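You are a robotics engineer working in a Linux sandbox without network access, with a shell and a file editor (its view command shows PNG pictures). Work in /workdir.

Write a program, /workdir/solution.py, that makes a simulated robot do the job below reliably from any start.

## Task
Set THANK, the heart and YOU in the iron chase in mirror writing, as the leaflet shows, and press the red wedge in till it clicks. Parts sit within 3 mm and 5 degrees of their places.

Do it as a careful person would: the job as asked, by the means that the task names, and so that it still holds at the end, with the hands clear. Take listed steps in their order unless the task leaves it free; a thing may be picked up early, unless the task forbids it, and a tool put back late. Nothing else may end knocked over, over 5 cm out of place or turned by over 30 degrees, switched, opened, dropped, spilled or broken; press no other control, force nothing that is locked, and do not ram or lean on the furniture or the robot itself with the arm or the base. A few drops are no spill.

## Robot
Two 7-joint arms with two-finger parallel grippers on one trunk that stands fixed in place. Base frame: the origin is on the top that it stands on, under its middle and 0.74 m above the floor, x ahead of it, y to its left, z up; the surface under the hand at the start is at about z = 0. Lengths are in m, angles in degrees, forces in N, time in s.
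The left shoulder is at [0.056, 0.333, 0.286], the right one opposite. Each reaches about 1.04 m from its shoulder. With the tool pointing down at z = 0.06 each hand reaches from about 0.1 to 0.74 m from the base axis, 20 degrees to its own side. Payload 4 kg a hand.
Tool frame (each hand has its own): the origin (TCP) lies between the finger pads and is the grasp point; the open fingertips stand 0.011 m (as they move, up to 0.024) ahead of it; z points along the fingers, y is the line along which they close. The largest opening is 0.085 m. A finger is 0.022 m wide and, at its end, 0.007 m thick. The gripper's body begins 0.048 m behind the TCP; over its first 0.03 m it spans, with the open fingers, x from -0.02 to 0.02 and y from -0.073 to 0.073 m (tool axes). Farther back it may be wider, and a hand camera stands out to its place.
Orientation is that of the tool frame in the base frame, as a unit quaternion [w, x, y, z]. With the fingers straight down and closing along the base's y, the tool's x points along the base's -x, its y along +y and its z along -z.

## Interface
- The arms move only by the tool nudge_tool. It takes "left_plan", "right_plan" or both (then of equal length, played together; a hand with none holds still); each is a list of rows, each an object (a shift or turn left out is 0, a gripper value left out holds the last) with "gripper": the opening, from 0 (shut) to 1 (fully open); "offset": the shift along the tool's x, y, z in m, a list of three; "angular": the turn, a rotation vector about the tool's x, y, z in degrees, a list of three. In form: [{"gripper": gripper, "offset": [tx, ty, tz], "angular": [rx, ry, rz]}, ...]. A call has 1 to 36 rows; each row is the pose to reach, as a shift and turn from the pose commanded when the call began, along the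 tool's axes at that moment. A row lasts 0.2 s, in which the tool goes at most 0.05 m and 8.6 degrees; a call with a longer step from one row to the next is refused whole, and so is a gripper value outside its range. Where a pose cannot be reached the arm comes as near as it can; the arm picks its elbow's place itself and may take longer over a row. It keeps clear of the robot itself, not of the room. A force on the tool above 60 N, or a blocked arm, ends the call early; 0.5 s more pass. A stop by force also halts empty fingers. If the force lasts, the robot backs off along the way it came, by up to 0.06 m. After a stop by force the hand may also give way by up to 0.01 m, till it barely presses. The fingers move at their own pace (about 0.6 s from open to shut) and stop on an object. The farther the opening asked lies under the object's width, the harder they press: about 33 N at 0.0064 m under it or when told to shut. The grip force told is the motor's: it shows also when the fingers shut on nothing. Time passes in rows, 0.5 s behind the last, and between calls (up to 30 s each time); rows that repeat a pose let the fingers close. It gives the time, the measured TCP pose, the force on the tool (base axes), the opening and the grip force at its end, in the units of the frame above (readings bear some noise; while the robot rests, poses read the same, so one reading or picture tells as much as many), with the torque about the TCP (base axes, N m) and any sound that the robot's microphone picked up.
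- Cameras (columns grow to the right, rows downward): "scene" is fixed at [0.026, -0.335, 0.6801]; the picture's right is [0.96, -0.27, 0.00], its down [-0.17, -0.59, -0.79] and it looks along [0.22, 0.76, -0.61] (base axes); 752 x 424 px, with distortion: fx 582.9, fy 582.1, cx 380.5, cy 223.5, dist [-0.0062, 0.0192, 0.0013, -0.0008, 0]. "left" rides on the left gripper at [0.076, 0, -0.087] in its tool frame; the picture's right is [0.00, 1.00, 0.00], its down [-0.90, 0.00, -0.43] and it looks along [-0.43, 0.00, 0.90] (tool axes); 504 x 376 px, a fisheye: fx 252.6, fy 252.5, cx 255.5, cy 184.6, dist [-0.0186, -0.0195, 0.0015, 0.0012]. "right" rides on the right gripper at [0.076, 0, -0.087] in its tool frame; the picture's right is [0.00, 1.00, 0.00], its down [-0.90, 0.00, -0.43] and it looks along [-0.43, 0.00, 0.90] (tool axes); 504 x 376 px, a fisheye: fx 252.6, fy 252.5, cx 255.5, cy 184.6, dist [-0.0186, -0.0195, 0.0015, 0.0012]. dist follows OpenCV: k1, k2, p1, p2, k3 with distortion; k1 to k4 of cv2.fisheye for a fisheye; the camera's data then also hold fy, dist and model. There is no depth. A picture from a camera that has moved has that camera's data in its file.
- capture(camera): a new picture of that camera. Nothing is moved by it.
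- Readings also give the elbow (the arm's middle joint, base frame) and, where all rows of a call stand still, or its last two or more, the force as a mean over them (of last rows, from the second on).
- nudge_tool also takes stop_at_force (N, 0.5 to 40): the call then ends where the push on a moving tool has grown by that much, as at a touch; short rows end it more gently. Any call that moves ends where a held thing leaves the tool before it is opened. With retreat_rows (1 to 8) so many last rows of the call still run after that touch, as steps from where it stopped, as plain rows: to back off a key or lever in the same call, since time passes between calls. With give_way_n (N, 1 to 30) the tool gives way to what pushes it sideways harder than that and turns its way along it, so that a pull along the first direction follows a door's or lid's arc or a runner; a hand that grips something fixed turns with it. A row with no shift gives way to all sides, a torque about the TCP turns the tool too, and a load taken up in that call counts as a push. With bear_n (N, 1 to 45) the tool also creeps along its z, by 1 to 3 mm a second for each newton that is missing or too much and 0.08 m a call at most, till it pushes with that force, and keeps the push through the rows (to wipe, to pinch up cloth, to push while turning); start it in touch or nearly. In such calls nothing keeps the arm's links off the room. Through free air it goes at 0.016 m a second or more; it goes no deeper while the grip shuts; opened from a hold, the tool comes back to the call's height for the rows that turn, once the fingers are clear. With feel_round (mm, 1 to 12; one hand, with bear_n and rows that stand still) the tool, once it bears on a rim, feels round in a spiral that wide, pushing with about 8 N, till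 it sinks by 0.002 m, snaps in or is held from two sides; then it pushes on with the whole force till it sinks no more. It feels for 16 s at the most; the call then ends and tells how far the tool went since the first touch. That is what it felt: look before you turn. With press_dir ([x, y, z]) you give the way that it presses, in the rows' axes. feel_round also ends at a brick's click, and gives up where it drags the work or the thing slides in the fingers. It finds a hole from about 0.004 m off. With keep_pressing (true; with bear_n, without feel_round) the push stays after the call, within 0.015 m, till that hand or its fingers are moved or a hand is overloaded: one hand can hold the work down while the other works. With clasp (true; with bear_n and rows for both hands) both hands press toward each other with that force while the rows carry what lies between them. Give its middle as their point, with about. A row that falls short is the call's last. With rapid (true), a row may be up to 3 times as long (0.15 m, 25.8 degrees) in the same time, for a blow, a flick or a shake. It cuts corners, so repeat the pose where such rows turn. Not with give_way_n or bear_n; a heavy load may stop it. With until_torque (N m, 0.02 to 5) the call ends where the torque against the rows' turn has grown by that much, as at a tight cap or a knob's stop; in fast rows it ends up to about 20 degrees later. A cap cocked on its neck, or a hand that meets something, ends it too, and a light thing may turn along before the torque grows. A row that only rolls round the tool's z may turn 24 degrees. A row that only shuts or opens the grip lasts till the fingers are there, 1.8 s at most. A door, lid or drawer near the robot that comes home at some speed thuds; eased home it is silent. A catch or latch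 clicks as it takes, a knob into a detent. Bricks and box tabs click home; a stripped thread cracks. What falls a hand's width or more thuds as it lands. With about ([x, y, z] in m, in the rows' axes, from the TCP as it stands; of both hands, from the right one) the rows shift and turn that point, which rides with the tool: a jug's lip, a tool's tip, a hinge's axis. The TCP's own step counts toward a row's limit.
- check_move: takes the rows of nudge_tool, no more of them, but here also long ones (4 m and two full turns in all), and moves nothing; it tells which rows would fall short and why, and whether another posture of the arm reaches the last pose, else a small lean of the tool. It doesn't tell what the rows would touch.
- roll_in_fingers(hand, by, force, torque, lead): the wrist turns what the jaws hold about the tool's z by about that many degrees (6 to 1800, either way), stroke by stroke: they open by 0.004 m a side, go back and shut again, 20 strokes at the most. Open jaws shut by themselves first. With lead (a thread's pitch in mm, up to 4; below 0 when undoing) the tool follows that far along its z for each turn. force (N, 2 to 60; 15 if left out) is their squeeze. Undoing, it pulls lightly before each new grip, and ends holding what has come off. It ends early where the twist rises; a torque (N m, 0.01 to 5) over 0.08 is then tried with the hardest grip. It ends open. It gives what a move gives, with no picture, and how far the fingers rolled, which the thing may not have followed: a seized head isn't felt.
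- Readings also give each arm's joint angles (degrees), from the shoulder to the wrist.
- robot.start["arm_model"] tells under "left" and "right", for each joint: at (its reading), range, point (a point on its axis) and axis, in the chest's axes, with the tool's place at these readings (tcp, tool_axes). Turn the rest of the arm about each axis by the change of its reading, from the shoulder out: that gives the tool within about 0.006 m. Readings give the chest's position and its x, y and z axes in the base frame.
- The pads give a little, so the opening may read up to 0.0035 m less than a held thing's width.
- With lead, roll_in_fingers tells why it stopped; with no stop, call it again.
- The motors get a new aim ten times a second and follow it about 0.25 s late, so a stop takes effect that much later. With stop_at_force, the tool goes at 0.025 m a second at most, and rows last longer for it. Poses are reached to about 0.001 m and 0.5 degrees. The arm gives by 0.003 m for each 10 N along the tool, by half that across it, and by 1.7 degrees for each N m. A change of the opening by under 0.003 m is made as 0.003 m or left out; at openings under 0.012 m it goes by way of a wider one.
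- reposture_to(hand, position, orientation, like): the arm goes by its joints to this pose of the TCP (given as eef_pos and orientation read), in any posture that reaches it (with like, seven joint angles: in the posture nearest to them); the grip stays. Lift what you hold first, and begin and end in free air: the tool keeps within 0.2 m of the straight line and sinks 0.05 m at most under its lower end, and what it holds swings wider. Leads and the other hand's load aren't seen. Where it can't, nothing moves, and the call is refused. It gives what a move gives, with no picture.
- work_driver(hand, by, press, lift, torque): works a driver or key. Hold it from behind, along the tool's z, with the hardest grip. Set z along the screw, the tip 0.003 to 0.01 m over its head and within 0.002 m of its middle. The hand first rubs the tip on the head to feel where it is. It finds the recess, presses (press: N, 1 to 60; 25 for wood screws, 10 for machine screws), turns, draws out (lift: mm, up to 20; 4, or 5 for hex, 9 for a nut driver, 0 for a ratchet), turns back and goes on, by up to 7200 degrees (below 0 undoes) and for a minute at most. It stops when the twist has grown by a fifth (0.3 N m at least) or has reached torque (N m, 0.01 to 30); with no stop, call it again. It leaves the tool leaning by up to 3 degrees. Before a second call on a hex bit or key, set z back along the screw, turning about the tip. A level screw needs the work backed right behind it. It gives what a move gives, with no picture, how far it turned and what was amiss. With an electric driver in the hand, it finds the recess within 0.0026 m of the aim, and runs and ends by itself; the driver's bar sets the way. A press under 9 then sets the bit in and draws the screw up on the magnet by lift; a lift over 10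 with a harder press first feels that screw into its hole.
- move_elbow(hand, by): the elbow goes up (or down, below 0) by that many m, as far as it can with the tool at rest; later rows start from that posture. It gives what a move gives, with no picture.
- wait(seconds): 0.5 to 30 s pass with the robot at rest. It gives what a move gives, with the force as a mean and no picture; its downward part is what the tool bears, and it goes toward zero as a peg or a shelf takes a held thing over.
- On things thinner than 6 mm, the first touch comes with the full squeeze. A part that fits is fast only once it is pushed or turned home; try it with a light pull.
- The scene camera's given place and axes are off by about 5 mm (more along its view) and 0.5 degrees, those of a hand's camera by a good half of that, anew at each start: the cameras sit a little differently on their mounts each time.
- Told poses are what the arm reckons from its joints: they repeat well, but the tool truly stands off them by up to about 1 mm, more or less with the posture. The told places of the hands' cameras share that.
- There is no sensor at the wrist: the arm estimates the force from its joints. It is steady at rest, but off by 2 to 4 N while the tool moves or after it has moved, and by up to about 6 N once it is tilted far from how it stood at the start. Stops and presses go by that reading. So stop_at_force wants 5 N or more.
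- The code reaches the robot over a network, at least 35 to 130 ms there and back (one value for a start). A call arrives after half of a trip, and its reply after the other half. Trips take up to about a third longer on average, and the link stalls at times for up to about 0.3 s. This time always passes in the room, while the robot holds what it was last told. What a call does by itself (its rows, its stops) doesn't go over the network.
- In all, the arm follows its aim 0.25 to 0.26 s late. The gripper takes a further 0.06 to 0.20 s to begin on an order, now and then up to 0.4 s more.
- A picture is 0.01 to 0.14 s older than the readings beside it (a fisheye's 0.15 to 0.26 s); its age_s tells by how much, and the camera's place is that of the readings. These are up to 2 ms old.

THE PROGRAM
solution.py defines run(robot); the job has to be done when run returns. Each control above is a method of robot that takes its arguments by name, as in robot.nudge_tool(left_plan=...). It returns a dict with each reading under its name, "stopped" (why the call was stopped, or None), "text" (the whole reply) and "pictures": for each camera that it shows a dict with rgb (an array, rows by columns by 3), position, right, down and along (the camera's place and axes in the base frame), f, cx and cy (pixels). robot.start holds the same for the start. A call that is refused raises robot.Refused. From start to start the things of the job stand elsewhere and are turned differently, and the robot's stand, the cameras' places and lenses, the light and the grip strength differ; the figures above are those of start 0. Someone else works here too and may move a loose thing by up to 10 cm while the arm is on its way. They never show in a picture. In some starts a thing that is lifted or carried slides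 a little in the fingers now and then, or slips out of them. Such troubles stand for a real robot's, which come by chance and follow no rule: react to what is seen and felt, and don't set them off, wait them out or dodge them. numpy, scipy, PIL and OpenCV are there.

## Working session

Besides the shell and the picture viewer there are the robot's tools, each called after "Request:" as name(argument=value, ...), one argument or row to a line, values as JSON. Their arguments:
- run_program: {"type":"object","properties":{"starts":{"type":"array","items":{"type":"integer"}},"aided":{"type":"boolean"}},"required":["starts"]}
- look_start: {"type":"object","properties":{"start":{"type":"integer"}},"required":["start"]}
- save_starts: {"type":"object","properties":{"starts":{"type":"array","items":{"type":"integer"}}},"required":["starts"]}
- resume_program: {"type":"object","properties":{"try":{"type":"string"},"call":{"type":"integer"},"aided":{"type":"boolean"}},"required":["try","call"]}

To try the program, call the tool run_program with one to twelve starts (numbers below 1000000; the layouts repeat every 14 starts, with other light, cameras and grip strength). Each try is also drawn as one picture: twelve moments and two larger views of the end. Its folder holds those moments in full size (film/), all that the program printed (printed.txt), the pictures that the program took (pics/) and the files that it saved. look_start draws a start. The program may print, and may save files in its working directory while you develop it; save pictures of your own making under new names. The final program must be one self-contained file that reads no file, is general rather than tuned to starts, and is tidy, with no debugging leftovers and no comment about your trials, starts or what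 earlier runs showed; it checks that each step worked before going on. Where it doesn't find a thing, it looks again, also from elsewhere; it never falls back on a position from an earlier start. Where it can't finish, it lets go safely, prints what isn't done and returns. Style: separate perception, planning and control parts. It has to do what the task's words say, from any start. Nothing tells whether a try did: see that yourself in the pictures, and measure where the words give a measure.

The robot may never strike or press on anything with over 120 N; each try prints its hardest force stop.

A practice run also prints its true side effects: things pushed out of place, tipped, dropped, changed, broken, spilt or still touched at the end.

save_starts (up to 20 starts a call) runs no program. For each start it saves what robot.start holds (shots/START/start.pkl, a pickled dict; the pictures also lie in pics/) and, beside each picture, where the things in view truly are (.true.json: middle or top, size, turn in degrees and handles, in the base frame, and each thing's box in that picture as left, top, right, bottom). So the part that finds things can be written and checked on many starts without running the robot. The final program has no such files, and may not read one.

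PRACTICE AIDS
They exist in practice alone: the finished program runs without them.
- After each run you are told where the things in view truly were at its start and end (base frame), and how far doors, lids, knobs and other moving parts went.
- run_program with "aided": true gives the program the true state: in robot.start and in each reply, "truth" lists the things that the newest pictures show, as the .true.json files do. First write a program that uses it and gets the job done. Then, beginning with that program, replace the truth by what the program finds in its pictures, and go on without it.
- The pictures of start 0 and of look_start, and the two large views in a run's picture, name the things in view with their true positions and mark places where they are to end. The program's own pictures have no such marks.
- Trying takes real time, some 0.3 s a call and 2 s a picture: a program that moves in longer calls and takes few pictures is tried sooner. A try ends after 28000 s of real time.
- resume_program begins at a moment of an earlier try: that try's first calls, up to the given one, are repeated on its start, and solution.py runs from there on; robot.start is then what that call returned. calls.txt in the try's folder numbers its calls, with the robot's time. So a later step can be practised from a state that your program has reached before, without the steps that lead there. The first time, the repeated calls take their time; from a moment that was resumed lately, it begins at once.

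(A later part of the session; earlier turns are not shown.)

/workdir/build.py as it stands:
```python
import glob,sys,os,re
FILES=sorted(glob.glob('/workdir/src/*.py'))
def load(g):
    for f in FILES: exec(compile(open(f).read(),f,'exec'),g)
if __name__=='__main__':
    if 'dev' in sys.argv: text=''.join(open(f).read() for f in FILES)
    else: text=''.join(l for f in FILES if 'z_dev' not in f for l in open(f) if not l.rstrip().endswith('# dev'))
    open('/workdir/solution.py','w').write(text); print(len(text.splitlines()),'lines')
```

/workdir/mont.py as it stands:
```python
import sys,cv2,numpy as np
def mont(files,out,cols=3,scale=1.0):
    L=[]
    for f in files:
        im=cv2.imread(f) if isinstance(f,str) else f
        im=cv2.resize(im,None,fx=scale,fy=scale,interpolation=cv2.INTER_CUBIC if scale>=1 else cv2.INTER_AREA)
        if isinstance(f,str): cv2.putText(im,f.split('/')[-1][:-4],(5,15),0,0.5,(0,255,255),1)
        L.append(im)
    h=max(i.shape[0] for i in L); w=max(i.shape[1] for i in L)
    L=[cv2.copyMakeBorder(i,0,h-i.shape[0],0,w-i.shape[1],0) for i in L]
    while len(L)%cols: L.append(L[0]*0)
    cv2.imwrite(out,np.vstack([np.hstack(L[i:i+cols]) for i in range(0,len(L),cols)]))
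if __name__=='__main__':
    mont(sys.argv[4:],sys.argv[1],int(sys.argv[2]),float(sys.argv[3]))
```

```bash
cd /workdir; cat src/g_reach.py src/h_grasp.py src/k_arm.py
```

```text
# ======================================================================================================
# Planning: what an arm can reach, and by which way
# ======================================================================================================

SHOULDERS = {"left": np.array([0.06, 0.33, 0.286]), "right": np.array([0.06, -0.33, 0.286])}
SIDES = tuple(SHOULDERS)
UPPER_ARM, FOREARM, WRIST_TO_TCP = 0.4208, 0.3143, 0.3095
WRIST_RANGE = (0.262, 0.718)
ROW_SHIFT, ROW_TURN = 45 * MM, 8 * DEG
RESTING = {"left": (65 * DEG, 0.36, 0.27, 0, 0, 0), "right": (5 * DEG, 0.33, 0.25, 0, 0, 0)}
TOOL_DOWN = np.diag([1.0, -1.0, -1.0])  # fingers down, camera towards +x


def posture(side, p, R):
    """Wrist distance, elbow height and the three wrist angles of the elbow-up posture, for stacks of tool poses."""
    wrist = p - WRIST_TO_TCP * R[..., 2] - SHOULDERS[side]
    distance, radial = np.linalg.norm(wrist, axis=-1), unit(wrist * (1, 1, 0))
    lift = np.arcsin(wrist[..., 2] / distance) + np.arccos(
        np.clip((UPPER_ARM ** 2 + distance ** 2 - FOREARM ** 2) / (2 * UPPER_ARM * distance), -1, 1))
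    elbow = UPPER_ARM * (np.cos(lift)[..., None] * radial + np.sin(lift)[..., None] * UP)
    forearm, sideways = unit(wrist - elbow), np.cross(radial, UP)
    m = np.stack([np.cross(sideways, forearm), sideways, forearm], axis=-2) @ R
    twist = np.arctan2(m[..., 1, 0] - m[..., 0, 1], m[..., 0, 0] + m[..., 1, 1])
    swing = np.arctan2(m[..., 1, 2], np.abs(m[..., 0, 2]) + 0.1) * np.sign(m[..., 0, 2])
    bend = np.arccos(np.clip(m[..., 2, 2], -1, 1)) * -np.sign(m[..., 0, 2])
    return distance, elbow[..., 2] + SHOULDERS[side][2], swing, bend, twist - swing


def strain(side, p, R):
    """How awkward tool poses are for an arm: about 0 when easy, infinite when out of reach."""
    distance, _, swing, bend, roll = posture(side, p, R)
    off_other = np.linalg.norm((p - WRIST_TO_TCP * R[..., 2] - SHOULDERS[side] * (1, -1, 1))[..., :2], axis=-1)
    reached = ((distance > WRIST_RANGE[0]) & (distance < WRIST_RANGE[1]) & (np.abs(bend) < 110 * DEG)
               & (np.abs(roll) < 140 * DEG) & (np.abs(heading(side, p, R)[5]) < 140 * DEG) & (off_other > 0.1))
    cost = (ramp(np.abs(roll), 90 * DEG, 140 * DEG) + ramp(np.abs(swing), 30 * DEG, 90 * DEG)
            + ramp(-bend, -10 * DEG, 30 * DEG) + ramp(distance, 0.69, 0.73) + ramp(-distance, -0.29, -0.25)
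            + 2 * ramp(-off_other, -0.17, -0.11))
    return np.where(reached, 0.3 * cost, np.inf)


def heading(side, p, R):
    """Coordinates in which straight lines are natural for the arm: the wrist's bearing and radius from the
    shoulder, the TCP's height, the tool's lean (outward, sideways) and its roll from 'camera outward'."""
    wrist = p - WRIST_TO_TCP * R[..., 2] - SHOULDERS[side]
    radial = unit(wrist * (1, 1, 0))
    m = np.stack([radial, np.cross(radial, UP), radial * 0 - UP], axis=-2) @ R
    return (np.arctan2(wrist[..., 1], wrist[..., 0]), np.hypot(wrist[..., 0], wrist[..., 1]), p[..., 2],
            m[..., 0, 2], m[..., 1, 2], np.arctan2(m[..., 1, 0] - m[..., 0, 1], m[..., 0, 0] + m[..., 1, 1]))


def from_heading(side, bearing, radius, height, outward, sideways, roll):
    lean = np.array([-sideways, outward, 0])
    R = about_z(bearing) @ TOOL_DOWN @ turn(unit(lean) * math.asin(np.linalg.norm(lean))) @ about_z(roll)
    wrist = SHOULDERS[side] + radius * np.array([math.cos(bearing), math.sin(bearing), 0])
    return Pose((*(wrist + WRIST_TO_TCP * R[:, 2])[:2], height), R)


def stacked(poses):
    return np.array([pose.p for pose in poses]), np.array([pose.R for pose in poses])


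def swing_between(side, start, end, rise=0.0):
    """Poses on the arm's natural way from start to end, arched by rise and at most one row apart."""
    a, b = (np.array(heading(side, pose.p, pose.R)) for pose in (start, end))

    def way(count):
        return [from_heading(side, *(a + t * (b - a) + np.eye(6)[2] * rise * min(1, 4 * t, 4 - 4 * t)))
                for t in np.arange(count) / count] + [end]

    rough = way(12)
    rows = max(max(np.linalg.norm(p.p - q.p) / ROW_SHIFT, p.angle_to(q) / ROW_TURN) for p, q in zip(rough, rough[1:]))
    return way(math.ceil(13 * rows + 0.01))[1:]


def clearance(p, R, parts, obstacles):
    """The least gap between boxes that lie along the tool's axes and the obstacles, for stacks of tool poses."""
    centres, halves = np.array([part.pose.p for part in parts]), np.array([part.half for part in parts])
    least, own = np.full(len(p), np.inf), np.broadcast_to(np.eye(3), R.shape)
    for obstacle in obstacles:
        other, offset = obstacle.pose.R.T @ R, (obstacle.pose.p - p)[:, None] @ R
        crossed = unit(np.cross(own[:, :, None], other[:, None])).reshape(-1, 9, 3)
        axes = np.concatenate([own, other, crossed], axis=1)
        spread = np.abs(axes @ other.transpose(0, 2, 1)) @ obstacle.half
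        gaps = np.abs(axes @ offset.transpose(0, 2, 1) - axes @ centres.T) - np.abs(axes) @ halves.T
        least = np.minimum(least, (gaps - spread[..., None]).max(axis=1).min(axis=1))
    return least


def clear_ways(side, start, end, parts, obstacles):
    """Ways from start to end, lowest first, that come no nearer to anything than their ends do or than is safe."""
    wanted = min(12 * MM, clearance(*stacked([start, end]), parts, obstacles).min() - 2 * MM)
    for rise in (0, 0.03, 0.07, 0.12):
        poses = swing_between(side, start, end, rise)
        if clearance(*stacked(poses), parts, obstacles).min() > wanted:
            yield poses


def looking_at(point, bearing, slope, distance):
    """The tool pose whose camera sees point a little above the fingers, from that bearing and slope off vertical."""
    eye = point + distance * direction_of(bearing, slope)
    R = about_z(bearing) @ turn((0, slope - 15 * DEG, 0)) @ TOOL_DOWN
    return Pose(eye - R @ CAMERA_ON_TOOL, R)


def viewpoints(point, direction, distance, leeway, obstacles, sides):
    """Arms and tool poses that see a point from within leeway of that direction, the best first.
    The first of the sides is preferred."""
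    options = []
    for bearing, slope in itertools.product(np.arange(0, 360, 15) * DEG, np.arange(0, 61, 15) * DEG):
        misfit = angle_between(direction_of(bearing, slope), direction)
        if misfit < leeway:
            aside = abs(wrap(bearing - math.atan2(direction[1], direction[0])))
            options.append((2 * misfit + 0.6 * aside, looking_at(point, bearing, slope, distance)))
    p, R = stacked([pose for _, pose in options])
    blocked = np.where(clearance(p, R, hand_boxes(FULL_OPENING), obstacles) > 12 * MM, 0, np.inf)
    options = [(misfit + cost, side, pose) for rank, side in enumerate(sides)
               for (misfit, pose), cost in zip(options, blocked + strain(side, p, R) + 0.8 * rank)]
    return [(side, pose) for cost, side, pose in sorted(options, key=lambda option: option[0]) if cost < np.inf]


# ======================================================================================================
# Planning: where to look, how to grasp and where to put a piece down on its way
# ======================================================================================================

CARRY_HEIGHT = 54 * MM  # of a carried piece's underside
FINGER_ROOM = 12 * MM  # the jaws open by this much more than a piece is wide
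SETTING_DEPTH = 8 * MM  # how far down a piece the fingers reach to set it; the rim lies just under that
MOST_TILT = 56 * DEG
LEAST_GAP = 0.5 * MM


def obstacles(scene, piece=None):
    """All that the hand has to keep clear of, but for this piece. Well beyond the board's ends it stays high."""
    pieces = [other.fit.box.grown(0 if scene.is_set(other) else 2 * MM if other.read else 3.5 * MM)
              for other in scene.others(piece)]
    beyond = [span((s * 440, s * 900), (-300, 300), (0, 120)).moved(scene.board) for s in (-1, 1)]
    beyond = [box for box in beyond if piece is None or box.distance(piece.fit.pose.p) > 50 * MM]
    work = chase_boxes(scene.chase) + pieces if scene.chase else [Box(scene.board, (*(BOARD_HALF + 40 * MM), 44 * MM))]
    return [TABLE, board_box(scene.board), leaflet_box(scene.leaflet).grown(6 * MM), *ROBOT_BOXES, *beyond, *work]


def survey_stations(board, number):
    """Points that cover the board from right to left, and directions to see them from, which change by number."""
    return [(board.to_world((0.3 - 0.075 * i, (-0.1, 0.06)[(i + number) % 2], 0.02)),
             direction_of(board.yaw + (180, 80, 250, 150)[(i + number // 2) % 4] * DEG, (15, 15, 30)[i % 3] * DEG))
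            for i in range(9)]


def next_look(piece):
    """A direction, not tried yet, from which a piece might be read; the wedge's way up shows at its ends."""
    for fit in piece.guesses:
        x, y, normal = fit.pose.R.T
        if not fit.shape.face.size:
            ways = [UP + y, UP - y]
        elif normal[2] > 0.7:
            ways = [normal + 0.45 * aside for aside in (x, -x, y, -y)]
        else:
            ways = [UP + normal]
        for way in ways:
            if way[2] > 0.5 and all(angle_between(way, tried) > 25 * DEG for tried in piece.looks):
                return unit(way)
    return None


@dataclass(eq=False)
class Grasp:
    tool: Pose  # in the piece's frame
    width: float
    cost: float
    sets: bool  # whether the piece can be set in the chase with it


@lru_cache(maxsize=None)
def grasps_of(shape):
    def grasp(closing, approach, tip, cost, sets=False):
        width = 2 * abs(closing @ shape.half)
        R = np.stack([np.cross(closing, approach), closing, approach], axis=1)
        return Grasp(Pose(tip - approach * tip_advance(width), R), width, cost, sets)

    grasps, axes = [], np.eye(3)
    for axis, sign, angle in itertools.product(range(3), (-1, 1), np.arange(0, 360, 15) * DEG):
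        approach = turn(axes[axis] * angle) @ axes[axis - 1]
        middle = shape.middle * (1 - axes[axis])
        on_face = 0.4 * (axis == 2 and shape.face.size > 0)
        grasps += [grasp(sign * axes[axis], approach, middle + reach * MM * approach, cost + on_face)
                   for reach, cost in ((4, 0), (0, 0.08), (-3.5, 0.25))]
    shoulder = shape.half[2] + 2 * shape.middle[2]
    for sign, tilt, neighbour in itertools.product((-1, 1), np.arange(-18, 25, 6) * DEG, (-1, 1)):
        slope = np.array([math.cos(tilt), 0, -math.sin(tilt)]) * PAD_HALF_WIDTH
        x = shape.half[0] - 1.2 * MM - slope[0] - max(0, SETTING_DEPTH * math.tan(tilt))
        tip = np.array([neighbour * x, 0, shoulder - SETTING_DEPTH + abs(slope[2])])
        approach = -np.array([neighbour * math.sin(tilt), 0, math.cos(tilt)])
        grasps.append(grasp(sign * axes[1], approach, tip, 0.1 + abs(tilt) * (0.6 if tilt > 0 else 1.5), True))
    return grasps


def grasping_parts(width):
    """The open hand with a margin round its far parts, and the shut pads."""
    hand = hand_boxes(width + FINGER_ROOM)
    return hand[:6] + [box.grown(3 * MM) for box in hand[6:]] + gripper_boxes(width)[:2]


def laden_parts(opening, load):
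    """The hand and its load, if it has one, as boxes along the tool's axes."""
    return hand_boxes(opening) + ([Box(Pose(load.pose.p), np.abs(load.pose.R) @ load.shape.half)] if load else [])


def grasp_costs(grasps, places, things, failures):
    """What each grasp costs each arm at each of some places close together; infinite where it can't be made."""
    (p, R), (offset, turned) = stacked(places), stacked([grasp.tool for grasp in grasps])
    things = [box for box in things if box.distance(p[0]) < 0.21 or box.corners()[:, 2].max() > 60 * MM]
    p, R = p[:, None] + np.einsum("pij,gj->pgi", R, offset), R[:, None] @ turned
    tilt, widths = np.arccos(np.clip(-R[..., 2, 2], -1, 1)), np.array([grasp.width for grasp in grasps])
    costs = np.full((*tilt.shape, len(SIDES)), np.inf)
    for width in np.unique(widths):
        which = (tilt < MOST_TILT) & (widths == width)
        gap = clearance(p[which], R[which], grasping_parts(width), things)
        cost = np.where(gap > LEAST_GAP, 0.5 * ramp(-gap, -5 * MM, 0), np.inf) + 0.4 * ramp(tilt[which], 0.2, 1)
        costs[which] = cost[:, None] + np.stack([np.maximum(strain(side, p[which], R[which]), strain(
            side, p[which] + UP * 45 * MM, R[which])) for side in SIDES], axis=1)
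    for tool in failures:
        costs[(np.linalg.norm(p - tool.p, axis=-1) < 8 * MM) & (np.linalg.norm(R - tool.R, axis=(-2, -1)) < 0.25)] += 1
    return costs + np.array([grasp.cost for grasp in grasps])[:, None]


def free_spots(scene, piece):
    """A few points on the mat, well apart, with the most room round them."""
    points = ground_grid(scene.board.shifted(UP * BOARD_TOP), BOARD_HALF - 30 * MM, 15 * MM).reshape(-1, 3)
    low = [other.fit.box for other in scene.others(piece)] + chase_boxes(scene.chase)
    tall = ROBOT_BOXES + [leaflet_box(scene.leaflet)]
    room = np.min([box.distance(points) for box in low] + [0.6 * box.distance(points) for box in tall], axis=0)
    away = np.linalg.norm(points - piece.fit.pose.p, axis=1)
    room = np.where(room > 30 * MM, np.minimum(room, 65 * MM) - 0.01 * away, 0)
    spots = []
    while len(spots) < 7 and room.max() > 0:
        spots.append(points[room.argmax()])
        room[np.linalg.norm(points - spots[-1], axis=1) < 85 * MM] = 0
    return spots


@dataclass
class Step:
    side: str
    grasp: Grasp
    place: Fit


class Routes:
    """The ways of getting a piece into its slot: at once, or by putting it down and taking it anew on the way."""

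    def __init__(self, scene, piece, may_turn_over=True):
        self.scene, self.piece, self.may_turn_over = scene, piece, may_turn_over
        self.shape, self.grasps = piece.fit.shape, grasps_of(piece.fit.shape)

    def costs(self, poses, things):
        return grasp_costs(self.grasps, poses, things, self.piece.failures)

    @cached_property
    def slots(self):
        """The piece's poses in its slot, and the costs of setting it so."""
        poses = Fit(self.shape, self.scene.slot(self.shape.name if self.shape.name in LINE else LINE[0])).twins()
        slot = Box(poses[0], self.shape.half)
        things = [box for box in obstacles(self.scene, self.piece) if slot.distance(box.pose.p) > 60 * MM
                  or box.half.max() > 20 * MM]
        neighbour = Box(slot.pose * Pose((slot.half[0] + 10 * MM, 0, 0)), (10 * MM, *slot.half[1:]))
        costs = self.costs(poses, things + [neighbour])
        costs[:, [not grasp.sets for grasp in self.grasps]] = np.inf
        return [Fit(self.shape, pose, level=CHASE_FLOOR) for pose in poses], costs

    @cached_property
    def stages(self):
        """Poses on free spots, and the costs of putting the piece there and of all the moves that are then left."""
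        turns = [about_z(yaw * DEG) @ R for R in CUBE_TURNS for yaw in (0, 30, 60)]
        things, poses, costs = obstacles(self.scene, self.piece), [], [self.slots[1][:0]]
        for spot in free_spots(self.scene, self.piece):
            poses += [laid_flat(self.shape, Pose(spot, R), BOARD_TOP) for R in turns]
            costs.append(self.costs(poses[-len(turns):], things))
        costs, left = np.concatenate(costs), np.full(len(poses), 20.0)
        for _ in range(4):
            onward = np.concatenate([self.slots[1], costs + left[:, None, None]]).min(axis=0)
            left = np.minimum(left, 1 + (costs + onward).min(axis=(1, 2)))
        left += [0.5 * np.linalg.norm(pose.p - self.piece.fit.pose.p) for pose in poses]
        return [Fit(self.shape, pose, level=BOARD_TOP) for pose in poses], costs + left[:, None, None]

    def cheapest_first(self, places, costs):
        for index in np.argsort(costs, axis=None)[:np.isfinite(costs).sum()]:
            place, *rest = np.unravel_index(index, costs.shape)
            if self.may_turn_over or places[place].pose.R[2] @ self.piece.fit.pose.R[2] > 0.7:
                yield places[place], *rest

    def steps(self, may_set):
        """The next steps that there are, those into the slot first."""
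        picking = self.costs([self.piece.fit.pose], obstacles(self.scene, self.piece))[0]
        for kind in ("slots", "stages")[0 if may_set else 1:]:
            places, costs = getattr(self, kind)
            for place, grasp, side in self.cheapest_first(places, costs + picking):
                yield Step(SIDES[side], self.grasps[grasp], place)

    def stages_for(self, step):
        """Free places at which the piece can be put down, once it is held as that step has it."""
        places, costs = self.stages
        for place, in self.cheapest_first(places, costs[:, self.grasps.index(step.grasp), SIDES.index(step.side)]):
            yield place


def in_the_way(scene, piece):
    """The pieces that lie in the piece's slot or where the fingers have to be to set it."""
    slot, earlier = Box(scene.slot(piece.name), piece.fit.shape.half), LINE[:LINE.index(piece.name)]
    return [other for other in scene.others(piece) if not (other.name in earlier and scene.is_set(other))
            and slot.distance(other.fit.pose.to_world(other.fit.shape.skin)).min() < 16 * MM]


def crowding(scene, piece):
    """The loose pieces that may keep the fingers from a piece, the nearest first."""
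    gaps = {other: np.linalg.norm(other.fit.pose.p - piece.fit.pose.p) for other in scene.others(piece)}
    return sorted((other for other in gaps if gaps[other] < 55 * MM and not scene.is_set(other)), key=gaps.get)


def raised(tool, box):
    """The tool pose straight above this one at which a piece held as this box is carried."""
    return tool.shifted(UP * max(CARRY_HEIGHT - box.corners()[:, 2].min(), 35 * MM))


def backed_off(tool):
    """The tool pose from which open fingers slide down over a piece without moving across it."""
    way = unit(UP - tool.R[:, 1] * tool.R[2, 1])
    return tool.shifted(way * 45 * MM)


def pressing_poses(scene, wedge):
    """Arms and tool poses whose shut fingertips stand on the middle of the wedge, the easiest first.
    The tool leans only so that both fingers bear alike."""
    top, options = scene.slot(wedge.name) * Pose((-MM, 0, wedge.fit.shape.half[2])), []
    for tilt, roll in itertools.product(np.arange(-24, 25, 3) * DEG, np.arange(0, 360, 30) * DEG):
        R = top.R @ about_z(roll) @ turn((0, tilt, 0)) @ TOOL_DOWN
        corners = CORNERS * (PAD_HALF_WIDTH, 7 * MM, 0) @ R.T + tip_advance(0) * R[:, 2]
        tool = Pose(top.p - corners[corners[:, 2] < corners[:, 2].min() + 0.1 * MM].mean(axis=0), R)
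        if clearance(*stacked([tool]), hand_boxes(0), obstacles(scene, wedge))[0] > 2 * MM:
            options += [(float(strain(side, tool.p, tool.R)) + abs(tilt), side, tool) for side in SIDES]
    return [(side, tool) for cost, side, tool in sorted(options, key=lambda option: option[0]) if cost < np.inf]


# ======================================================================================================
# Control: one arm
# ======================================================================================================


class Arm:
    """Moves one hand and takes its pictures. Rows count from the commanded pose, so that is kept as aim."""

    def __init__(self, robot, side):
        self.robot, self.side, self.reply = robot, side, robot.start
        self.bias = np.zeros(9)  # see View
        self.aim, self.opening = self.pose, self.width
        self.load = None  # the fit of what the fingers hold, in the tool frame
        self.entry_aside = 0.0  # how far off the channel's measured middle its pieces have gone in
        self.heard = ""

    def reading(self, name):
        return self.reply[f"{self.side}_{name}"]

    @property
    def pose(self):
        w, x, y, z = self.reading("orientation")
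        return Pose(self.reading("eef_pos"), Rotation.from_quat((x, y, z, w)).as_matrix()).shifted(self.bias[6:])

    @property
    def width(self):
        return self.reading("gripper_width")

    @property
    def parts(self):
        return laden_parts(self.width, self.load)

    def rows(self, poses):
        rows, spin = [], np.zeros(3)
        for pose in poses:
            short = turn_vector(self.aim.R.T @ pose.R)
            spin = min(short, short - 2 * math.pi * unit(short), key=lambda way: np.linalg.norm(way - spin))
            rows.append({"offset": self.aim.to_local(pose.p).tolist(), "angular": (spin / DEG).tolist(),
                         "gripper": float(np.clip(self.opening / FULL_OPENING, 0, 1))})
        return rows

    def follow(self, waypoints, step=ROW_SHIFT, rest=0, **options):
        """Goes through the waypoints in straight lines, then rests for some rows. Tells whether it arrived."""
        poses = [self.aim]
        for end in waypoints:
            start = poses[-1]
            shift, spin = end.p - start.p, turn_vector(start.R.T @ end.R)
            count = max(1, math.ceil(np.linalg.norm(shift) / step), math.ceil(np.linalg.norm(spin) / ROW_TURN))
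            poses += [Pose(start.p + shift * t, start.R @ turn(spin * t)) for t in np.arange(1, count + 1) / count]
        poses = poses[1:] + poses[-1:] * rest
        while poses:
            count = next((i for i, pose in enumerate(poses) if i == 36 or pose.angle_to(self.aim) > 170 * DEG),
                         len(poses))
            part, poses = poses[:count], poses[count:]
            self.reply = self.robot.nudge_tool(**{f"{self.side}_plan": self.rows(part)}, **options)
            self.heard += str(self.reply.get("heard", ""))
            if self.reply["stopped"] or "out of reach" in self.reply["text"]:
                note("stopped", self, part[-1])  # dev
                self.aim = self.pose
                return False
            self.aim = part[-1]
        return True

    def settle_at(self, pose):
        """From rest close by, goes to the pose as measured rather than as commanded."""
        self.aim = self.pose
        return self.follow([pose], rest=1)

    def feel_to(self, pose, force=7):
        """Goes straight to the pose unless it touches something first. Tells how far short of it that leaves it."""
        self.follow([pose], step=5 * MM, stop_at_force=force)
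        return np.linalg.norm(self.pose.p - pose.p)

    def can_follow(self, *legs):
        """Asks the robot whether it would get along these lists of poses without meeting a limit or itself."""
        poses = [leg[i] for leg in legs
                 for i in np.unique(np.linspace(len(leg) - 1, 0, 36 // len(legs)).round().astype(int))]
        reply = self.robot.check_move(**{f"{self.side}_plan": self.rows(poses)})
        note("check", reply)  # dev
        return "every row is in reach" in reply["text"]

    def set_opening(self, opening):
        if abs(opening - self.opening) > MM:
            self.opening = opening
            self.follow([self.aim])

    def view_of(self, picture):
        return View(picture, self.bias, [box.moved(self.pose) for box in gripper_boxes(self.width)],
                    [self.load.box.grown(2 * MM).moved(self.pose)] if self.load else [])

    def look(self):
        return self.view_of(self.robot.capture(camera=self.side)["pictures"][self.side])
```

```bash
cd /workdir; sed -n 81,200p runs/015_start48/log.txt | cut -c1-170; cat runs/015_start48/printed.txt
```

```text
271 slid: err[0.2, 0.5, 0.6] a0.4 F[0.8, 2.3, -0.9] [] 
275 confirm: N d[-1.0, -0.8, -0.0] r[-0.0, -0.0, 2.0] miss0.30 vis0.93
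275 identify: N[257.0, 267.0, 26.0] up[0.0, 0.0, 1.0] y91 L14 n1 miss0.29 rival K 1.40
275 action: --- K pieces w?hU?SOYUETHAN
275 action: --- K pieces w?hU?SOYUETHAN
283 confirm: U d[0.0, -0.6, -0.4] r[-1.2, 0.0, 0.0] miss0.04 vis0.81
283 identify: U[135.0, 381.0, 10.0] up[-1.0, 0.0, 0.0] y0 L0 n4 miss0.02 rival U 0.99
283 action: --- K pieces w?hU?SOYUETHAN
290 confirm: wedge d[-0.4, -0.5, 0.0] r[0.0, 0.0, 0.1] miss0.01 vis1.00
290 identify: wedge[389.0, -0.0, 19.0] up[0.0, 0.0, 1.0] y-139 L9 n2 miss0.02 rival wedge 1.49
290 action: --- K pieces whU?SOYUETHAN
290 step: U[135.0, 381.0, 10.0] up[-1.0, 0.0, 0.0] y0 L0 none
290 action: --- K pieces whSOYUETHAN
301 action: --- K pieces whSOYUETHAN
305 action: --- K pieces whSOYUETHAN
309 identify: K[140.0, 381.0, 12.0] up[0.0, 0.0, -1.0] y-6 L0 n1 miss0.02 rival H 0.86
309 action: --- K pieces whSOYUETHANK?
309 action: --- K pieces whSOYUETHANK?
314 confirm: K d[1.0, 0.6, 0.0] r[0.0, 0.0, 0.4] miss0.04 vis0.85
314 identify: K[140.0, 380.0, 12.0] up[0.0, 0.0, -1.0] y-6 L0 n2 miss0.04 rival H 0.82
314 action: --- K pieces whSOYUETHANK?
314 step: K[140.0, 380.0, 12.0] up[0.0, 0.0, -1.0] y-6 L0 none
314 action: --- K pieces whSOYUETHAN
320 identify: K[136.0, 382.0, 10.0] up[1.0, 0.0, 0.0] y0 L0 n1 miss0.01 rival H 0.97
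320 action: --- K pieces whSOYUETHANK?
320 action: --- K pieces whSOYUETHANK?
323 confirm: K d[0.0, -0.4, -0.8] r[-0.7, 0.0, 0.0] miss0.04 vis0.83
323 identify: K[137.0, 381.0, 10.0] up[1.0, 0.0, 0.0] y0 L0 n2 miss0.03 rival K 1.04
323 action: --- K pieces whSOYUETHANK?
323 step: K[137.0, 381.0, 10.0] up[1.0, 0.0, 0.0] y0 L0 none
323 action: --- K pieces whSOYUETHAN
332 identify: K[136.0, 381.0, 10.0] up[1.0, 0.0, 0.0] y0 L0 n1 miss0.01 rival K 1.03
332 action: --- K pieces whSOYUETHANK?
332 action: --- K pieces whSOYUETHANK?
332 step: K[136.0, 381.0, 10.0] up[1.0, 0.0, 0.0] y0 L0 none
332 action: --- K pieces whSOYUETHAN
340 action: --- K pieces whSOYUETHAN
348 identify: E[134.0, 379.0, 8.0] up[1.0, 0.0, 0.0] y0 L0 n1 miss0.01 rival E 1.00
348 action: --- K pieces whSOYUETHANE?
348 action: --- K pieces whSOYUETHANE?
348 step: E[134.0, 379.0, 8.0] up[1.0, 0.0, 0.0] y0 L0 none
348 action: --- K pieces whSOYUETHAN
355 action: --- K pieces whSOYUETHAN
358 identify: A[144.0, 385.0, 17.0] up[-0.2, 0.3, -0.9] y89 LNone n1 miss0.02 rival A 1.00
365 identify: K[146.0, 365.0, 14.0] up[0.0, -1.0, 0.0] y-8 L0 n1 miss0.09 rival A 0.88
365 try_slot: ('K', np.float32(3.57))
365 action: --- K pieces whSOYUETHANA?K?
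371 unseen: K[146.0, 365.0, 14.0] up[0.0, -1.0, 0.0] y-8 L0
371 action: --- K pieces whSOYUETHANA?K?
371 action: --- K pieces whSOYUETHANA?K?
371 action: --- K pieces whSOYUETHANA?K?
375 confirm: K d[2.5, 0.0, 2.7] r[0.0, 26.6, 0.0] miss0.48 vis0.68
375 identify: K[149.0, 366.0, 14.0] up[0.0, -1.0, 0.0] y-13 L0 n1 miss0.50 rival K 1.00
375 action: --- K pieces whSOYUETHANA?
375 action: --- K pieces whSOYUETHANA?
378 confirm: A d[-1.8, 3.6, 1.5] r[0.4, -0.8, 2.6] miss0.09 vis0.97
378 identify: K[136.0, 382.0, 10.0] up[1.0, 0.0, 0.0] y0 L0 n4 miss0.05 rival K 1.00
378 action: --- K pieces whSOYUETHANK?
378 step: K[136.0, 382.0, 10.0] up[1.0, 0.0, 0.0] y0 L0 none
378 action: --- K pieces whSOYUETHAN
384 identify: K[136.0, 382.0, 10.0] up[-1.0, 0.0, 0.0] y0 L0 n1 miss0.02 rival K 1.00
384 action: --- K pieces whSOYUETHANK?
384 action: --- K pieces whSOYUETHANK?
384 step: K[136.0, 382.0, 10.0] up[-1.0, 0.0, 0.0] y0 L0 none
384 action: --- K pieces whSOYUETHAN
390 identify: K[136.0, 381.0, 10.0] up[1.0, 0.0, 0.0] y0 L0 n1 miss0.03 rival K 1.01
390 action: --- K pieces whSOYUETHANK?
390 action: --- K pieces whSOYUETHANK?
394 confirm: K d[0.0, 0.3, -0.9] r[-1.3, 0.0, 0.0] miss0.04 vis0.79
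394 identify: K[137.0, 382.0, 10.0] up[1.0, 0.0, 0.0] y0 L0 n2 miss0.04 rival K 1.00
394 action: --- K pieces whSOYUETHANK?
394 step: K[137.0, 382.0, 10.0] up[1.0, 0.0, 0.0] y0 L0 none
394 action: --- K pieces whSOYUETHAN
400 identify: K[137.0, 381.0, 10.0] up[-1.0, 0.0, 0.0] y0 L0 n1 miss0.02 rival K 1.01
400 action: --- K pieces whSOYUETHANK?
400 action: --- K pieces whSOYUETHANK?
404 confirm: K d[0.0, -0.4, -0.4] r[-0.1, 0.0, 0.0] miss0.04 vis0.79
404 identify: K[137.0, 382.0, 10.0] up[-1.0, 0.0, 0.0] y0 L0 n2 miss0.04 rival H 1.22
404 action: --- K pieces whSOYUETHANK?
404 step: K[137.0, 382.0, 10.0] up[-1.0, 0.0, 0.0] y0 L0 none
404 action: --- K pieces whSOYUETHAN
414 action: --- K pieces whSOYUETHAN
418 action: --- K pieces whSOYUETHAN
421 identify: T[147.0, 377.0, 19.0] up[-1.0, -0.0, -0.0] y-130 L9 n1 miss0.04 rival T 1.02
421 action: --- K pieces whSOYUETHANT?
428 confirm: T d[-0.0, 3.9, 6.6] r[6.1, 0.0, 0.0] miss0.11 vis0.91
428 identify: Y[139.0, 382.0, 11.0] up[1.0, 0.0, 0.0] y0 L0 n1 miss0.06 rival Y 1.00
428 action: --- K pieces whSOYUETHANY?
428 action: --- K pieces whSOYUETHANY?
430 confirm: Y d[0.0, 0.1, -0.3] r[0.7, 0.0, 0.0] miss0.04 vis0.76
430 identify: Y[139.0, 382.0, 11.0] up[1.0, 0.0, 0.0] y0 L0 n2 miss0.04 rival Y 1.03
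430 action: --- K pieces whSOYUETHANY?
430 step: Y[139.0, 382.0, 11.0] up[1.0, 0.0, 0.0] y0 L0 none
430 action: --- K pieces whSOYUETHAN
437 action: --- K pieces whSOYUETHAN
440 action: --- K pieces whSOYUETHAN
451 identify: K[137.0, 380.0, 10.0] up[1.0, 0.0, 0.0] y0 L0 n1 miss0.03 rival K 1.02
451 try_slot: ('K', np.float32(4.34))
451 action: --- K pieces whSOYUETHANK?
451 action: --- K pieces whSOYUETHANK?
456 confirm: K d[0.0, 2.2, -1.0] r[-2.4, 0.0, 0.0] miss0.04 vis0.79
456 identify: K[137.0, 382.0, 10.0] up[1.0, 0.0, 0.0] y0 L0 n2 miss0.05 rival K 0.97
456 action: --- K pieces whSOYUETHANK?
456 step: K[137.0, 382.0, 10.0] up[1.0, 0.0, 0.0] y0 L0 none
456 action: --- K pieces whSOYUETHAN
464 identify: K[138.0, 382.0, 10.0] up[1.0, 0.0, 0.0] y0 L0 n1 miss0.03 rival T 0.97
464 action: --- K pieces whSOYUETHANK?
470 confirm: K d[0.0, -0.1, 3.1] r[-0.6, 0.0, 0.0] miss0.13 vis0.76
470 identify: K[139.0, 382.0, 10.0] up[1.0, 0.0, 0.0] y0 L0 n2 miss0.10 rival Y 0.74
470 action: --- K pieces whSOYUETHANK?
470 action: --- K pieces whSOYUETHANK?
470 step: K[139.0, 382.0, 10.0] up[1.0, 0.0, 0.0] y0 L0 none
470 action: --- K pieces whSOYUETHAN
478 action: --- K pieces whSOYUETHAN
480 action: --- K pieces whSOYUETHAN
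484 action: --- K pieces whSOYUETHAN
488 action: --- K pieces whSOYUETHAN
491 identify: K[137.0, 381.0, 12.0] up[0.0, 0.0, -1.0] y-2 L0 n1 miss0.01 rival K 1.00
491 action: --- K pieces whSOYUETHANK?
497 confirm: K d[4.8, -1.0, 0.0] r[0.0, 0.0, 1.6] miss0.05 vis0.81
Stopped because K wasn't found. Not done: K isn't set, heart isn't set, Y isn't set, O isn't set, U isn't set, wedge isn't set, the wedge hasn't clicked.
```

```bash
cd /workdir; cat peek.py; cat src/b_a_model.py; export OMP_NUM_THREADS=1 OPENBLAS_NUM_THREADS=1; python3 peek.py 015_start48,275,330,0.135,0.382,0.011,0.07
```

```text
# peek.py run t0 t1 x y z [half_mm] : crops of the captures round a point
from dv import *
def caps(run,t0,t1):
    out=[]; last=None
    start,log=pickle.load(open(f'/workdir/runs/{run}/log.pkl','rb')); last=dict(start)
    for n,k,r in log:
        if 'left_eef_pos' in r: last=r
        if n=='capture' and t0<=r.get('clock',last['clock'])<=t1:
            v=mkview(r['pictures'][k['camera']],k['camera'],last,newmounts()); v.t=r.get('clock',last['clock']); out.append(v)
    return out
def crop(v,p,half=0.035,n=200):
    along=unit(p-v.pose.p); right=unit(np.cross(v.pose.R[:,1],along)); R=np.stack([right,np.cross(along,right),along],1)
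    im=v.sample(v.rgb,v.project(ground_grid(Pose(p,R),(half,half),2*half/n)))[:,:,::-1]; im=np.uint8(255*(im/255.)**0.7).copy()
    cv2.putText(im,f"{v.t:.0f} b{math.atan2(-along[1],-along[0])/DEG:.0f} s{math.acos(-along[2])/DEG:.0f} d{np.linalg.norm(p-v.pose.p)*1e3:.0f}",(2,12),0,0.42,(0,255,255),1); return im
if __name__=='__main__':
    ims=[]
    for spec in sys.argv[1:]:
        a=spec.split(','); p=np.array(list(map(float,a[3:6])))*MM
        ims+=[crop(v,p,float(a[6])*MM if len(a)>6 else 0.035) for v in caps(a[0],float(a[1]),float(a[2])) if v.shows(p[None],-0.01)[0]]
    mont(ims,'v/peek.png',6)


# ======================================================================================================
# The shapes of the things and of the hand
# ======================================================================================================

BOARD_HALF = np.array([310, 120]) * MM
MAT_HALF = np.array([304, 114]) * MM
MAT_GRID = 25.4 * MM
BOARD_TOP = 9 * MM

CHASE_HALF = np.array([119.5, 26.5]) * MM  # the chase's x runs from the wedge's end to the start of the line
CHANNEL_HALF = np.array([107.5, 14.5]) * MM
CHASE_FLOOR = BOARD_TOP + 5 * MM
CHASE_RIM = BOARD_TOP + 16 * MM

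PAGE_WIDTH, PAGE_LENGTH, PAGE_LEAN = 420 * MM, 315 * MM, 33 * DEG

CAMERA_ON_TOOL = np.array([76, 0, -87]) * MM
FULL_OPENING = 85 * MM
PAD_HALF_WIDTH = 11 * MM


def span(x, y, z):
    """The box between these limits, given in millimetres."""
    low, high = np.sort([x, y, z], axis=1).T * MM
    return Box(Pose((low + high) / 2), (high - low) / 2)


def tip_advance(opening):
    """How far the fingertips stand ahead of the TCP."""
    return np.interp(opening / MM, (0, 28, 42, 64.5, 85), (23.7, 23.3, 22.0, 17.6, 10.6)) * MM


def gripper_boxes(opening):
    """Pads, their backs, the links and the palm, in the tool frame."""
    gap, tip = opening / 2 / MM, tip_advance(opening) / MM
    parts = ((11, gap, gap + 7, tip - 38, tip), (11, gap + 7, gap + 13, tip - 45, tip - 6),
             (19, gap - 3, min(gap + 32, 76), -50, tip - 41))
    return [span((-x, x), (s * inner, s * outer), z) for x, inner, outer, *z in parts for s in (-1, 1)] + [
        span((-20, 20), (-74, 74), (-100, -46))]


def hand_boxes(opening):
    """The gripper with the wrist, the connector, the camera and its housing."""
    return gripper_boxes(opening) + [
        span((-40, 40), (-40, 40), (-350, -95)), span((-56, -20), (-30, 30), (-125, -83)),
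        span((20, 100), (-17, 17), (-117, -83)), span((30, 77), (-46, 46), (-175, -145))]


TABLE = span((-1000, 1000), (-1000, 1000), (-100, 0))
ROBOT_BOXES = [span((-120, 75), (-50, 50), (0, 90)), span((-20, 20), (-20, 20), (0, 900))] + [
    span((20, 100), (y - 40, y + 40), (0, 340)) for y in (-330, 330)]


def chase_boxes(chase):
    (x, y), (inner_x, inner_y) = CHASE_HALF / MM, CHANNEL_HALF / MM
    z = (BOARD_TOP / MM, CHASE_RIM / MM)
    walls = [span((-x, x), (s * inner_y, s * y), z) for s in (-1, 1)]
    ends = [span((s * inner_x, s * x), (-y, y), z) for s in (-1, 1)]
    return [box.moved(chase) for box in walls + ends + [span((-x, x), (-y, y), (z[0], CHASE_FLOOR / MM))]]


def board_box(board):
    return Box(board.shifted(UP * BOARD_TOP / 2), (*BOARD_HALF, BOARD_TOP / 2))


def page_frame(leaflet):
    """The leaflet's page: z runs up it from the middle of its foot, x into it."""
    return leaflet * Pose(R=turn((0, PAGE_LEAN, 0)))


def leaflet_box(leaflet):
    side = PAGE_WIDTH / 2 / MM + 3
    return span((-3, 20), (-side, side), (0, PAGE_LENGTH / MM)).moved(page_frame(leaflet))
```

```bash
cd /workdir; export OMP_NUM_THREADS=1 OPENBLAS_NUM_THREADS=1; python3 peek.py 015_start48,0,330,135,382,11,70
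```

```text
(no output)
```

View /workdir/v/peek.png

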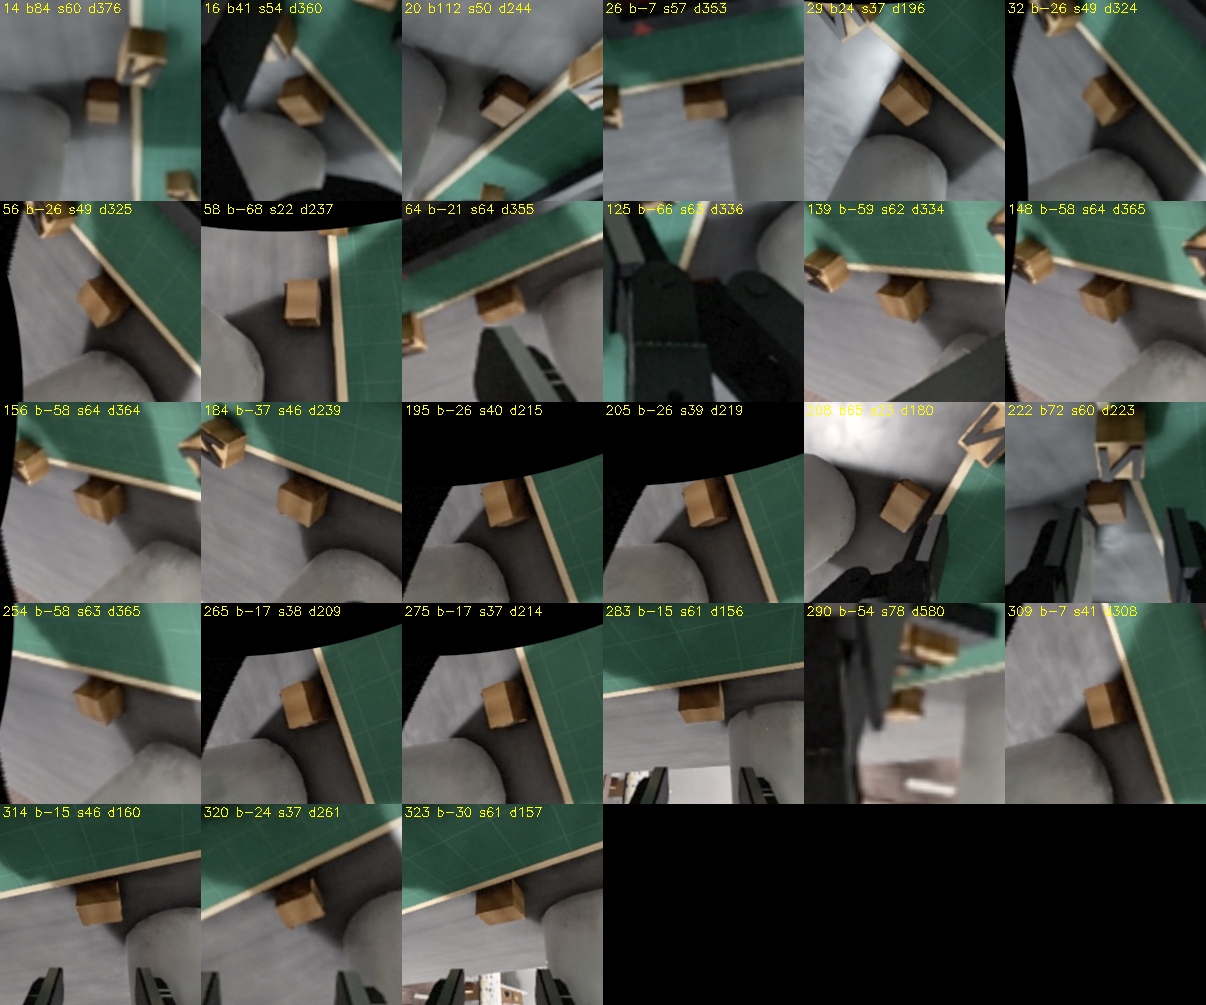

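Request:
look_start(
  start=48,
)

```text
clock: 0.0
left_eef_pos: [0.4479, 0.5908, 0.2641]
left_orientation: [0.0, 0.0, 1.0, 0.0]
left_ft_force: [0.0, 0.0, 0.0]
left_ft_torque: [0.0, 0.0, 0.0]
left_gripper_width: 0.0852
left_grasp_force: 0.1
left_joint angles: [-18.8, 24.2, 23.1, 85.1, -9.7, 72.6, -137.1]
left_elbow: [0.224, 0.392, 0.6679]
right_eef_pos: [0.3743, 0.0373, 0.3407]
right_orientation: [0.001, 0.0, 1.0, 0.001]
right_ft_force: [0.0, 0.0, 0.0]
right_ft_torque: [0.0, 0.0, 0.0]
right_gripper_width: 0.0852
right_grasp_force: 0.0
right_joint angles: [51.0, 23.7, 2.8, 70.1, -1.1, 86.1, 131.7]
right_elbow: [0.1709, -0.2018, 0.671]
chest position: [-0.0002, -0.0, 0.2859]
chest axes: [[1.0, -0.0002, 0.0], [0.0002, 1.0, 0.0], [0.0, 0.0, 1.0]]
pictures: runs/016_start48/pics/000_scene.png, runs/016_start48/pics/000_right.png, runs/016_start48/pics/000_left.png
```

```bash
cd /workdir; cat dv.py; python3 - <<'E'
import json,glob
for f in sorted(glob.glob('shots/20/pics/*.true.json'))[:3]:
    d=json.load(open(f)); 
    for t in (d if isinstance(d,list) else d['things']):
        if 'K' in t['name']: print(f,t)
E
python3 checks.py 015 | cut -c1-250 | head -40
```

```text
import sys,pickle,glob,json,time; sys.path.insert(0,'/workdir')
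import build; build.load(globals())
from mont import mont
LOG[0]='/dev/stdout'
np.set_printoptions(suppress=True,precision=2,linewidth=200)
def rpose(r,side):
    w,x,y,z=r[side+'_orientation']; return Pose(r[side+'_eef_pos'],Rotation.from_quat((x,y,z,w)).as_matrix())
def mkview(p,cam,read,mounts):
    if cam=='scene': v=View(p)
    else:
        t=rpose(read,cam); w=read[cam+'_gripper_width']
        v=View(p,mounts[cam],[b.moved(t) for b in gripper_boxes(w)]); v.tool=t; v.width=w
    v.cam=cam; v.tag=p.get('tag',''); return v
def newmounts(): return {'left':np.zeros(9),'right':np.zeros(9)}
def startviews(s,mounts):
    S=pickle.load(open(f'/workdir/shots/{s}/start.pkl','rb'))
    return [mkview(p,c,S,mounts) for c,p in S['pictures'].items()]
def runviews(d,mounts):
    return [mkview(p,p['cam'],p['read'],mounts) for p in pickle.load(open(f'/workdir/runs/{d}/shots.pkl','rb'))]
def truth(s):
    T={}
    for f in glob.glob(f'/workdir/shots/{s%14}/pics/*.true.json'):
        for t in json.load(open(f))['things']:
            n=t['name']; k=n.split()[1].upper() if 'letter' in n else 'heart' if 'heart' in n else n.split()[-1]
            T[k]=t
    return T
EDG=[(i,j) for i in range(8) for j in range(i) if np.abs(CORNERS[i]-CORNERS[j]).sum()==2]
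def bgr(v,k=1): return cv2.resize(v.rgb[:,:,::-1],None,fx=k,fy=k,interpolation=cv2.INTER_CUBIC)
def drawbox(im,v,b,col=(0,255,255),k=1):
    c=b.corners()
    for i,j in EDG:
        P=np.linspace(c[i],c[j],12); ok=unit(P-v.pose.p)@v.pose.R[:,2]>0.2
        if ok.sum()>1: cv2.polylines(im,[np.int32(((v.project(P[ok])+0.5)*k-0.5)*8)],False,col,1,cv2.LINE_AA,3)
RUNS={int(d.split('start')[-1]):d.split('/')[-1] for d in sorted(glob.glob('/workdir/runs/009_*')+glob.glob('/workdir/runs/011_*'))}
def dataset(s):
    import os
    m=newmounts(); V=runviews(RUNS[s],m); f=f'/workdir/v/cal{s}.pkl'
    if not os.path.exists(f):
        S=V[:3]; b=find_board(S); SV=[v for v in V[3:] if v.tag[0]=='S']
        b=calibrate(SV,b,list(m.values())); c0=find_chase(SV,b); c,ok=fit_chase(SV,c0,[],(5,4,3,2),5*MM); ok=(round(ok,2),c0.p[:2]*1e3)
        l=find_leaflet(V,b)
        pickle.dump((b.p,b.R,c.p,c.R,l.p,l.R,m),open(f,'wb')); print(s,ok,b.p[:2]*1e3,c.p[:2]*1e3,round(c.yaw/DEG,2),l.p[:2]*1e3,round(l.yaw/DEG,1),[np.r_[x[:3]*1e3,x[3:]/DEG] for x in m.values()])
    a=pickle.load(open(f,'rb'))
    for k in m: m[k][:len(a[6][k])]=a[6][k]
    return V,Pose(a[0],a[1]),Pose(a[2],a[3]),Pose(a[4],a[5])
def ev_view(d,cache={}):
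    if id(d) not in cache:
        v=View.__new__(View); v.__dict__.update(d); v.told=Pose(*d['told']); v.hand=[Box(Pose(*p),h) for p,h in d['hand']]; v.load=[Box(Pose(*p),h) for p,h in d['load']]; v.tag=''
        cache[id(d)]=(d,v)
    return cache[id(d)][1]
def ev_fit(f): return Fit(SHAPES.get(f[0],PLAIN_BLOCK),Pose(*f[1]),level=f[2])
def ev_scene(e):
    s=e['scene']; sc=Scene(Pose(*s['board']),Pose(*s['leaflet']),Pose(*s['chase']))
    sc.pieces=[Piece(ev_fit(f),[ev_view(v) for v in vs],read,moves=mv) for f,read,vs,mv in s['pieces']]
    return sc
def events(run): return pickle.load(open(f'/workdir/runs/{run}/log.pkl','rb'))[0]['events']
def showfit(p,fit,label=''):
    P=ground_grid(Pose(p.frame.p+p.frame.R[:,2]*p.distance,p.frame.R),(PATCH_REACH,)*2,PATCH_STEP/2)
    im=p.view.sample(p.view.rgb,p.view.project(P))[:,:,::-1].copy(); im=np.uint8(255*(im/255.)**0.55); raw=im.copy()
    o=lambda x:np.int32(((p.outline(x)/16+0.5)/OVERSAMPLING-0.5)*2*8)
    cv2.polylines(im,[cv2.convexHull(o(fit.pose.to_world(fit.shape.body)))],True,(255,255,0),1,cv2.LINE_AA,3)
    if fit.shape.face.size and fit.pose.to_local(p.frame.p)[2]>0: cv2.polylines(im,[o(fit.pose.to_world(fit.shape.face[2]))],True,(255,0,255),1,cv2.LINE_AA,3)
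    e=p.errors(fit.shape,fit.pose).reshape(PATCH_SIZE,PATCH_SIZE,-1)[:,:,:3]; s=cv2.resize(np.uint8(np.clip(128+e[:,:,::-1]*200,0,255)),im.shape[:2])
    w=cv2.resize(np.uint8(np.clip(np.dstack([1-p.weight[:,0].reshape(PATCH_SIZE,-1)/p.worth,p.seen[:,0].reshape(PATCH_SIZE,-1)*0.8,p.seen[:,0].reshape(PATCH_SIZE,-1)*0.8]),0,1)*255),im.shape[:2])
    im=np.vstack([np.hstack([raw,im]),np.hstack([w,s])]); cv2.putText(im,label,(2,12),0,0.42,(0,255,255),1); return im
43 r  the other arm 25-25/27 tcp [257.0, 301.0, 90.0] wrist [256.0, 302.0, 399.0] d 0.67 [-0.0, 72.0, -17.0] other [211.0, 657.0]
46 l  the shoulder) 17-19/20 tcp [227.0, 638.0, 263.0] wrist [237.0, 638.0, 572.0] d 0.46 [2.0, 67.0, 2.0] other [389.0, -301.0]
Counter({('left', None): 964, ('right', None): 503, ('left', 'joint 1 at its end (1 is at the shoulder)'): 7, ('right', 'the arm would meet the other arm'): 4})
```

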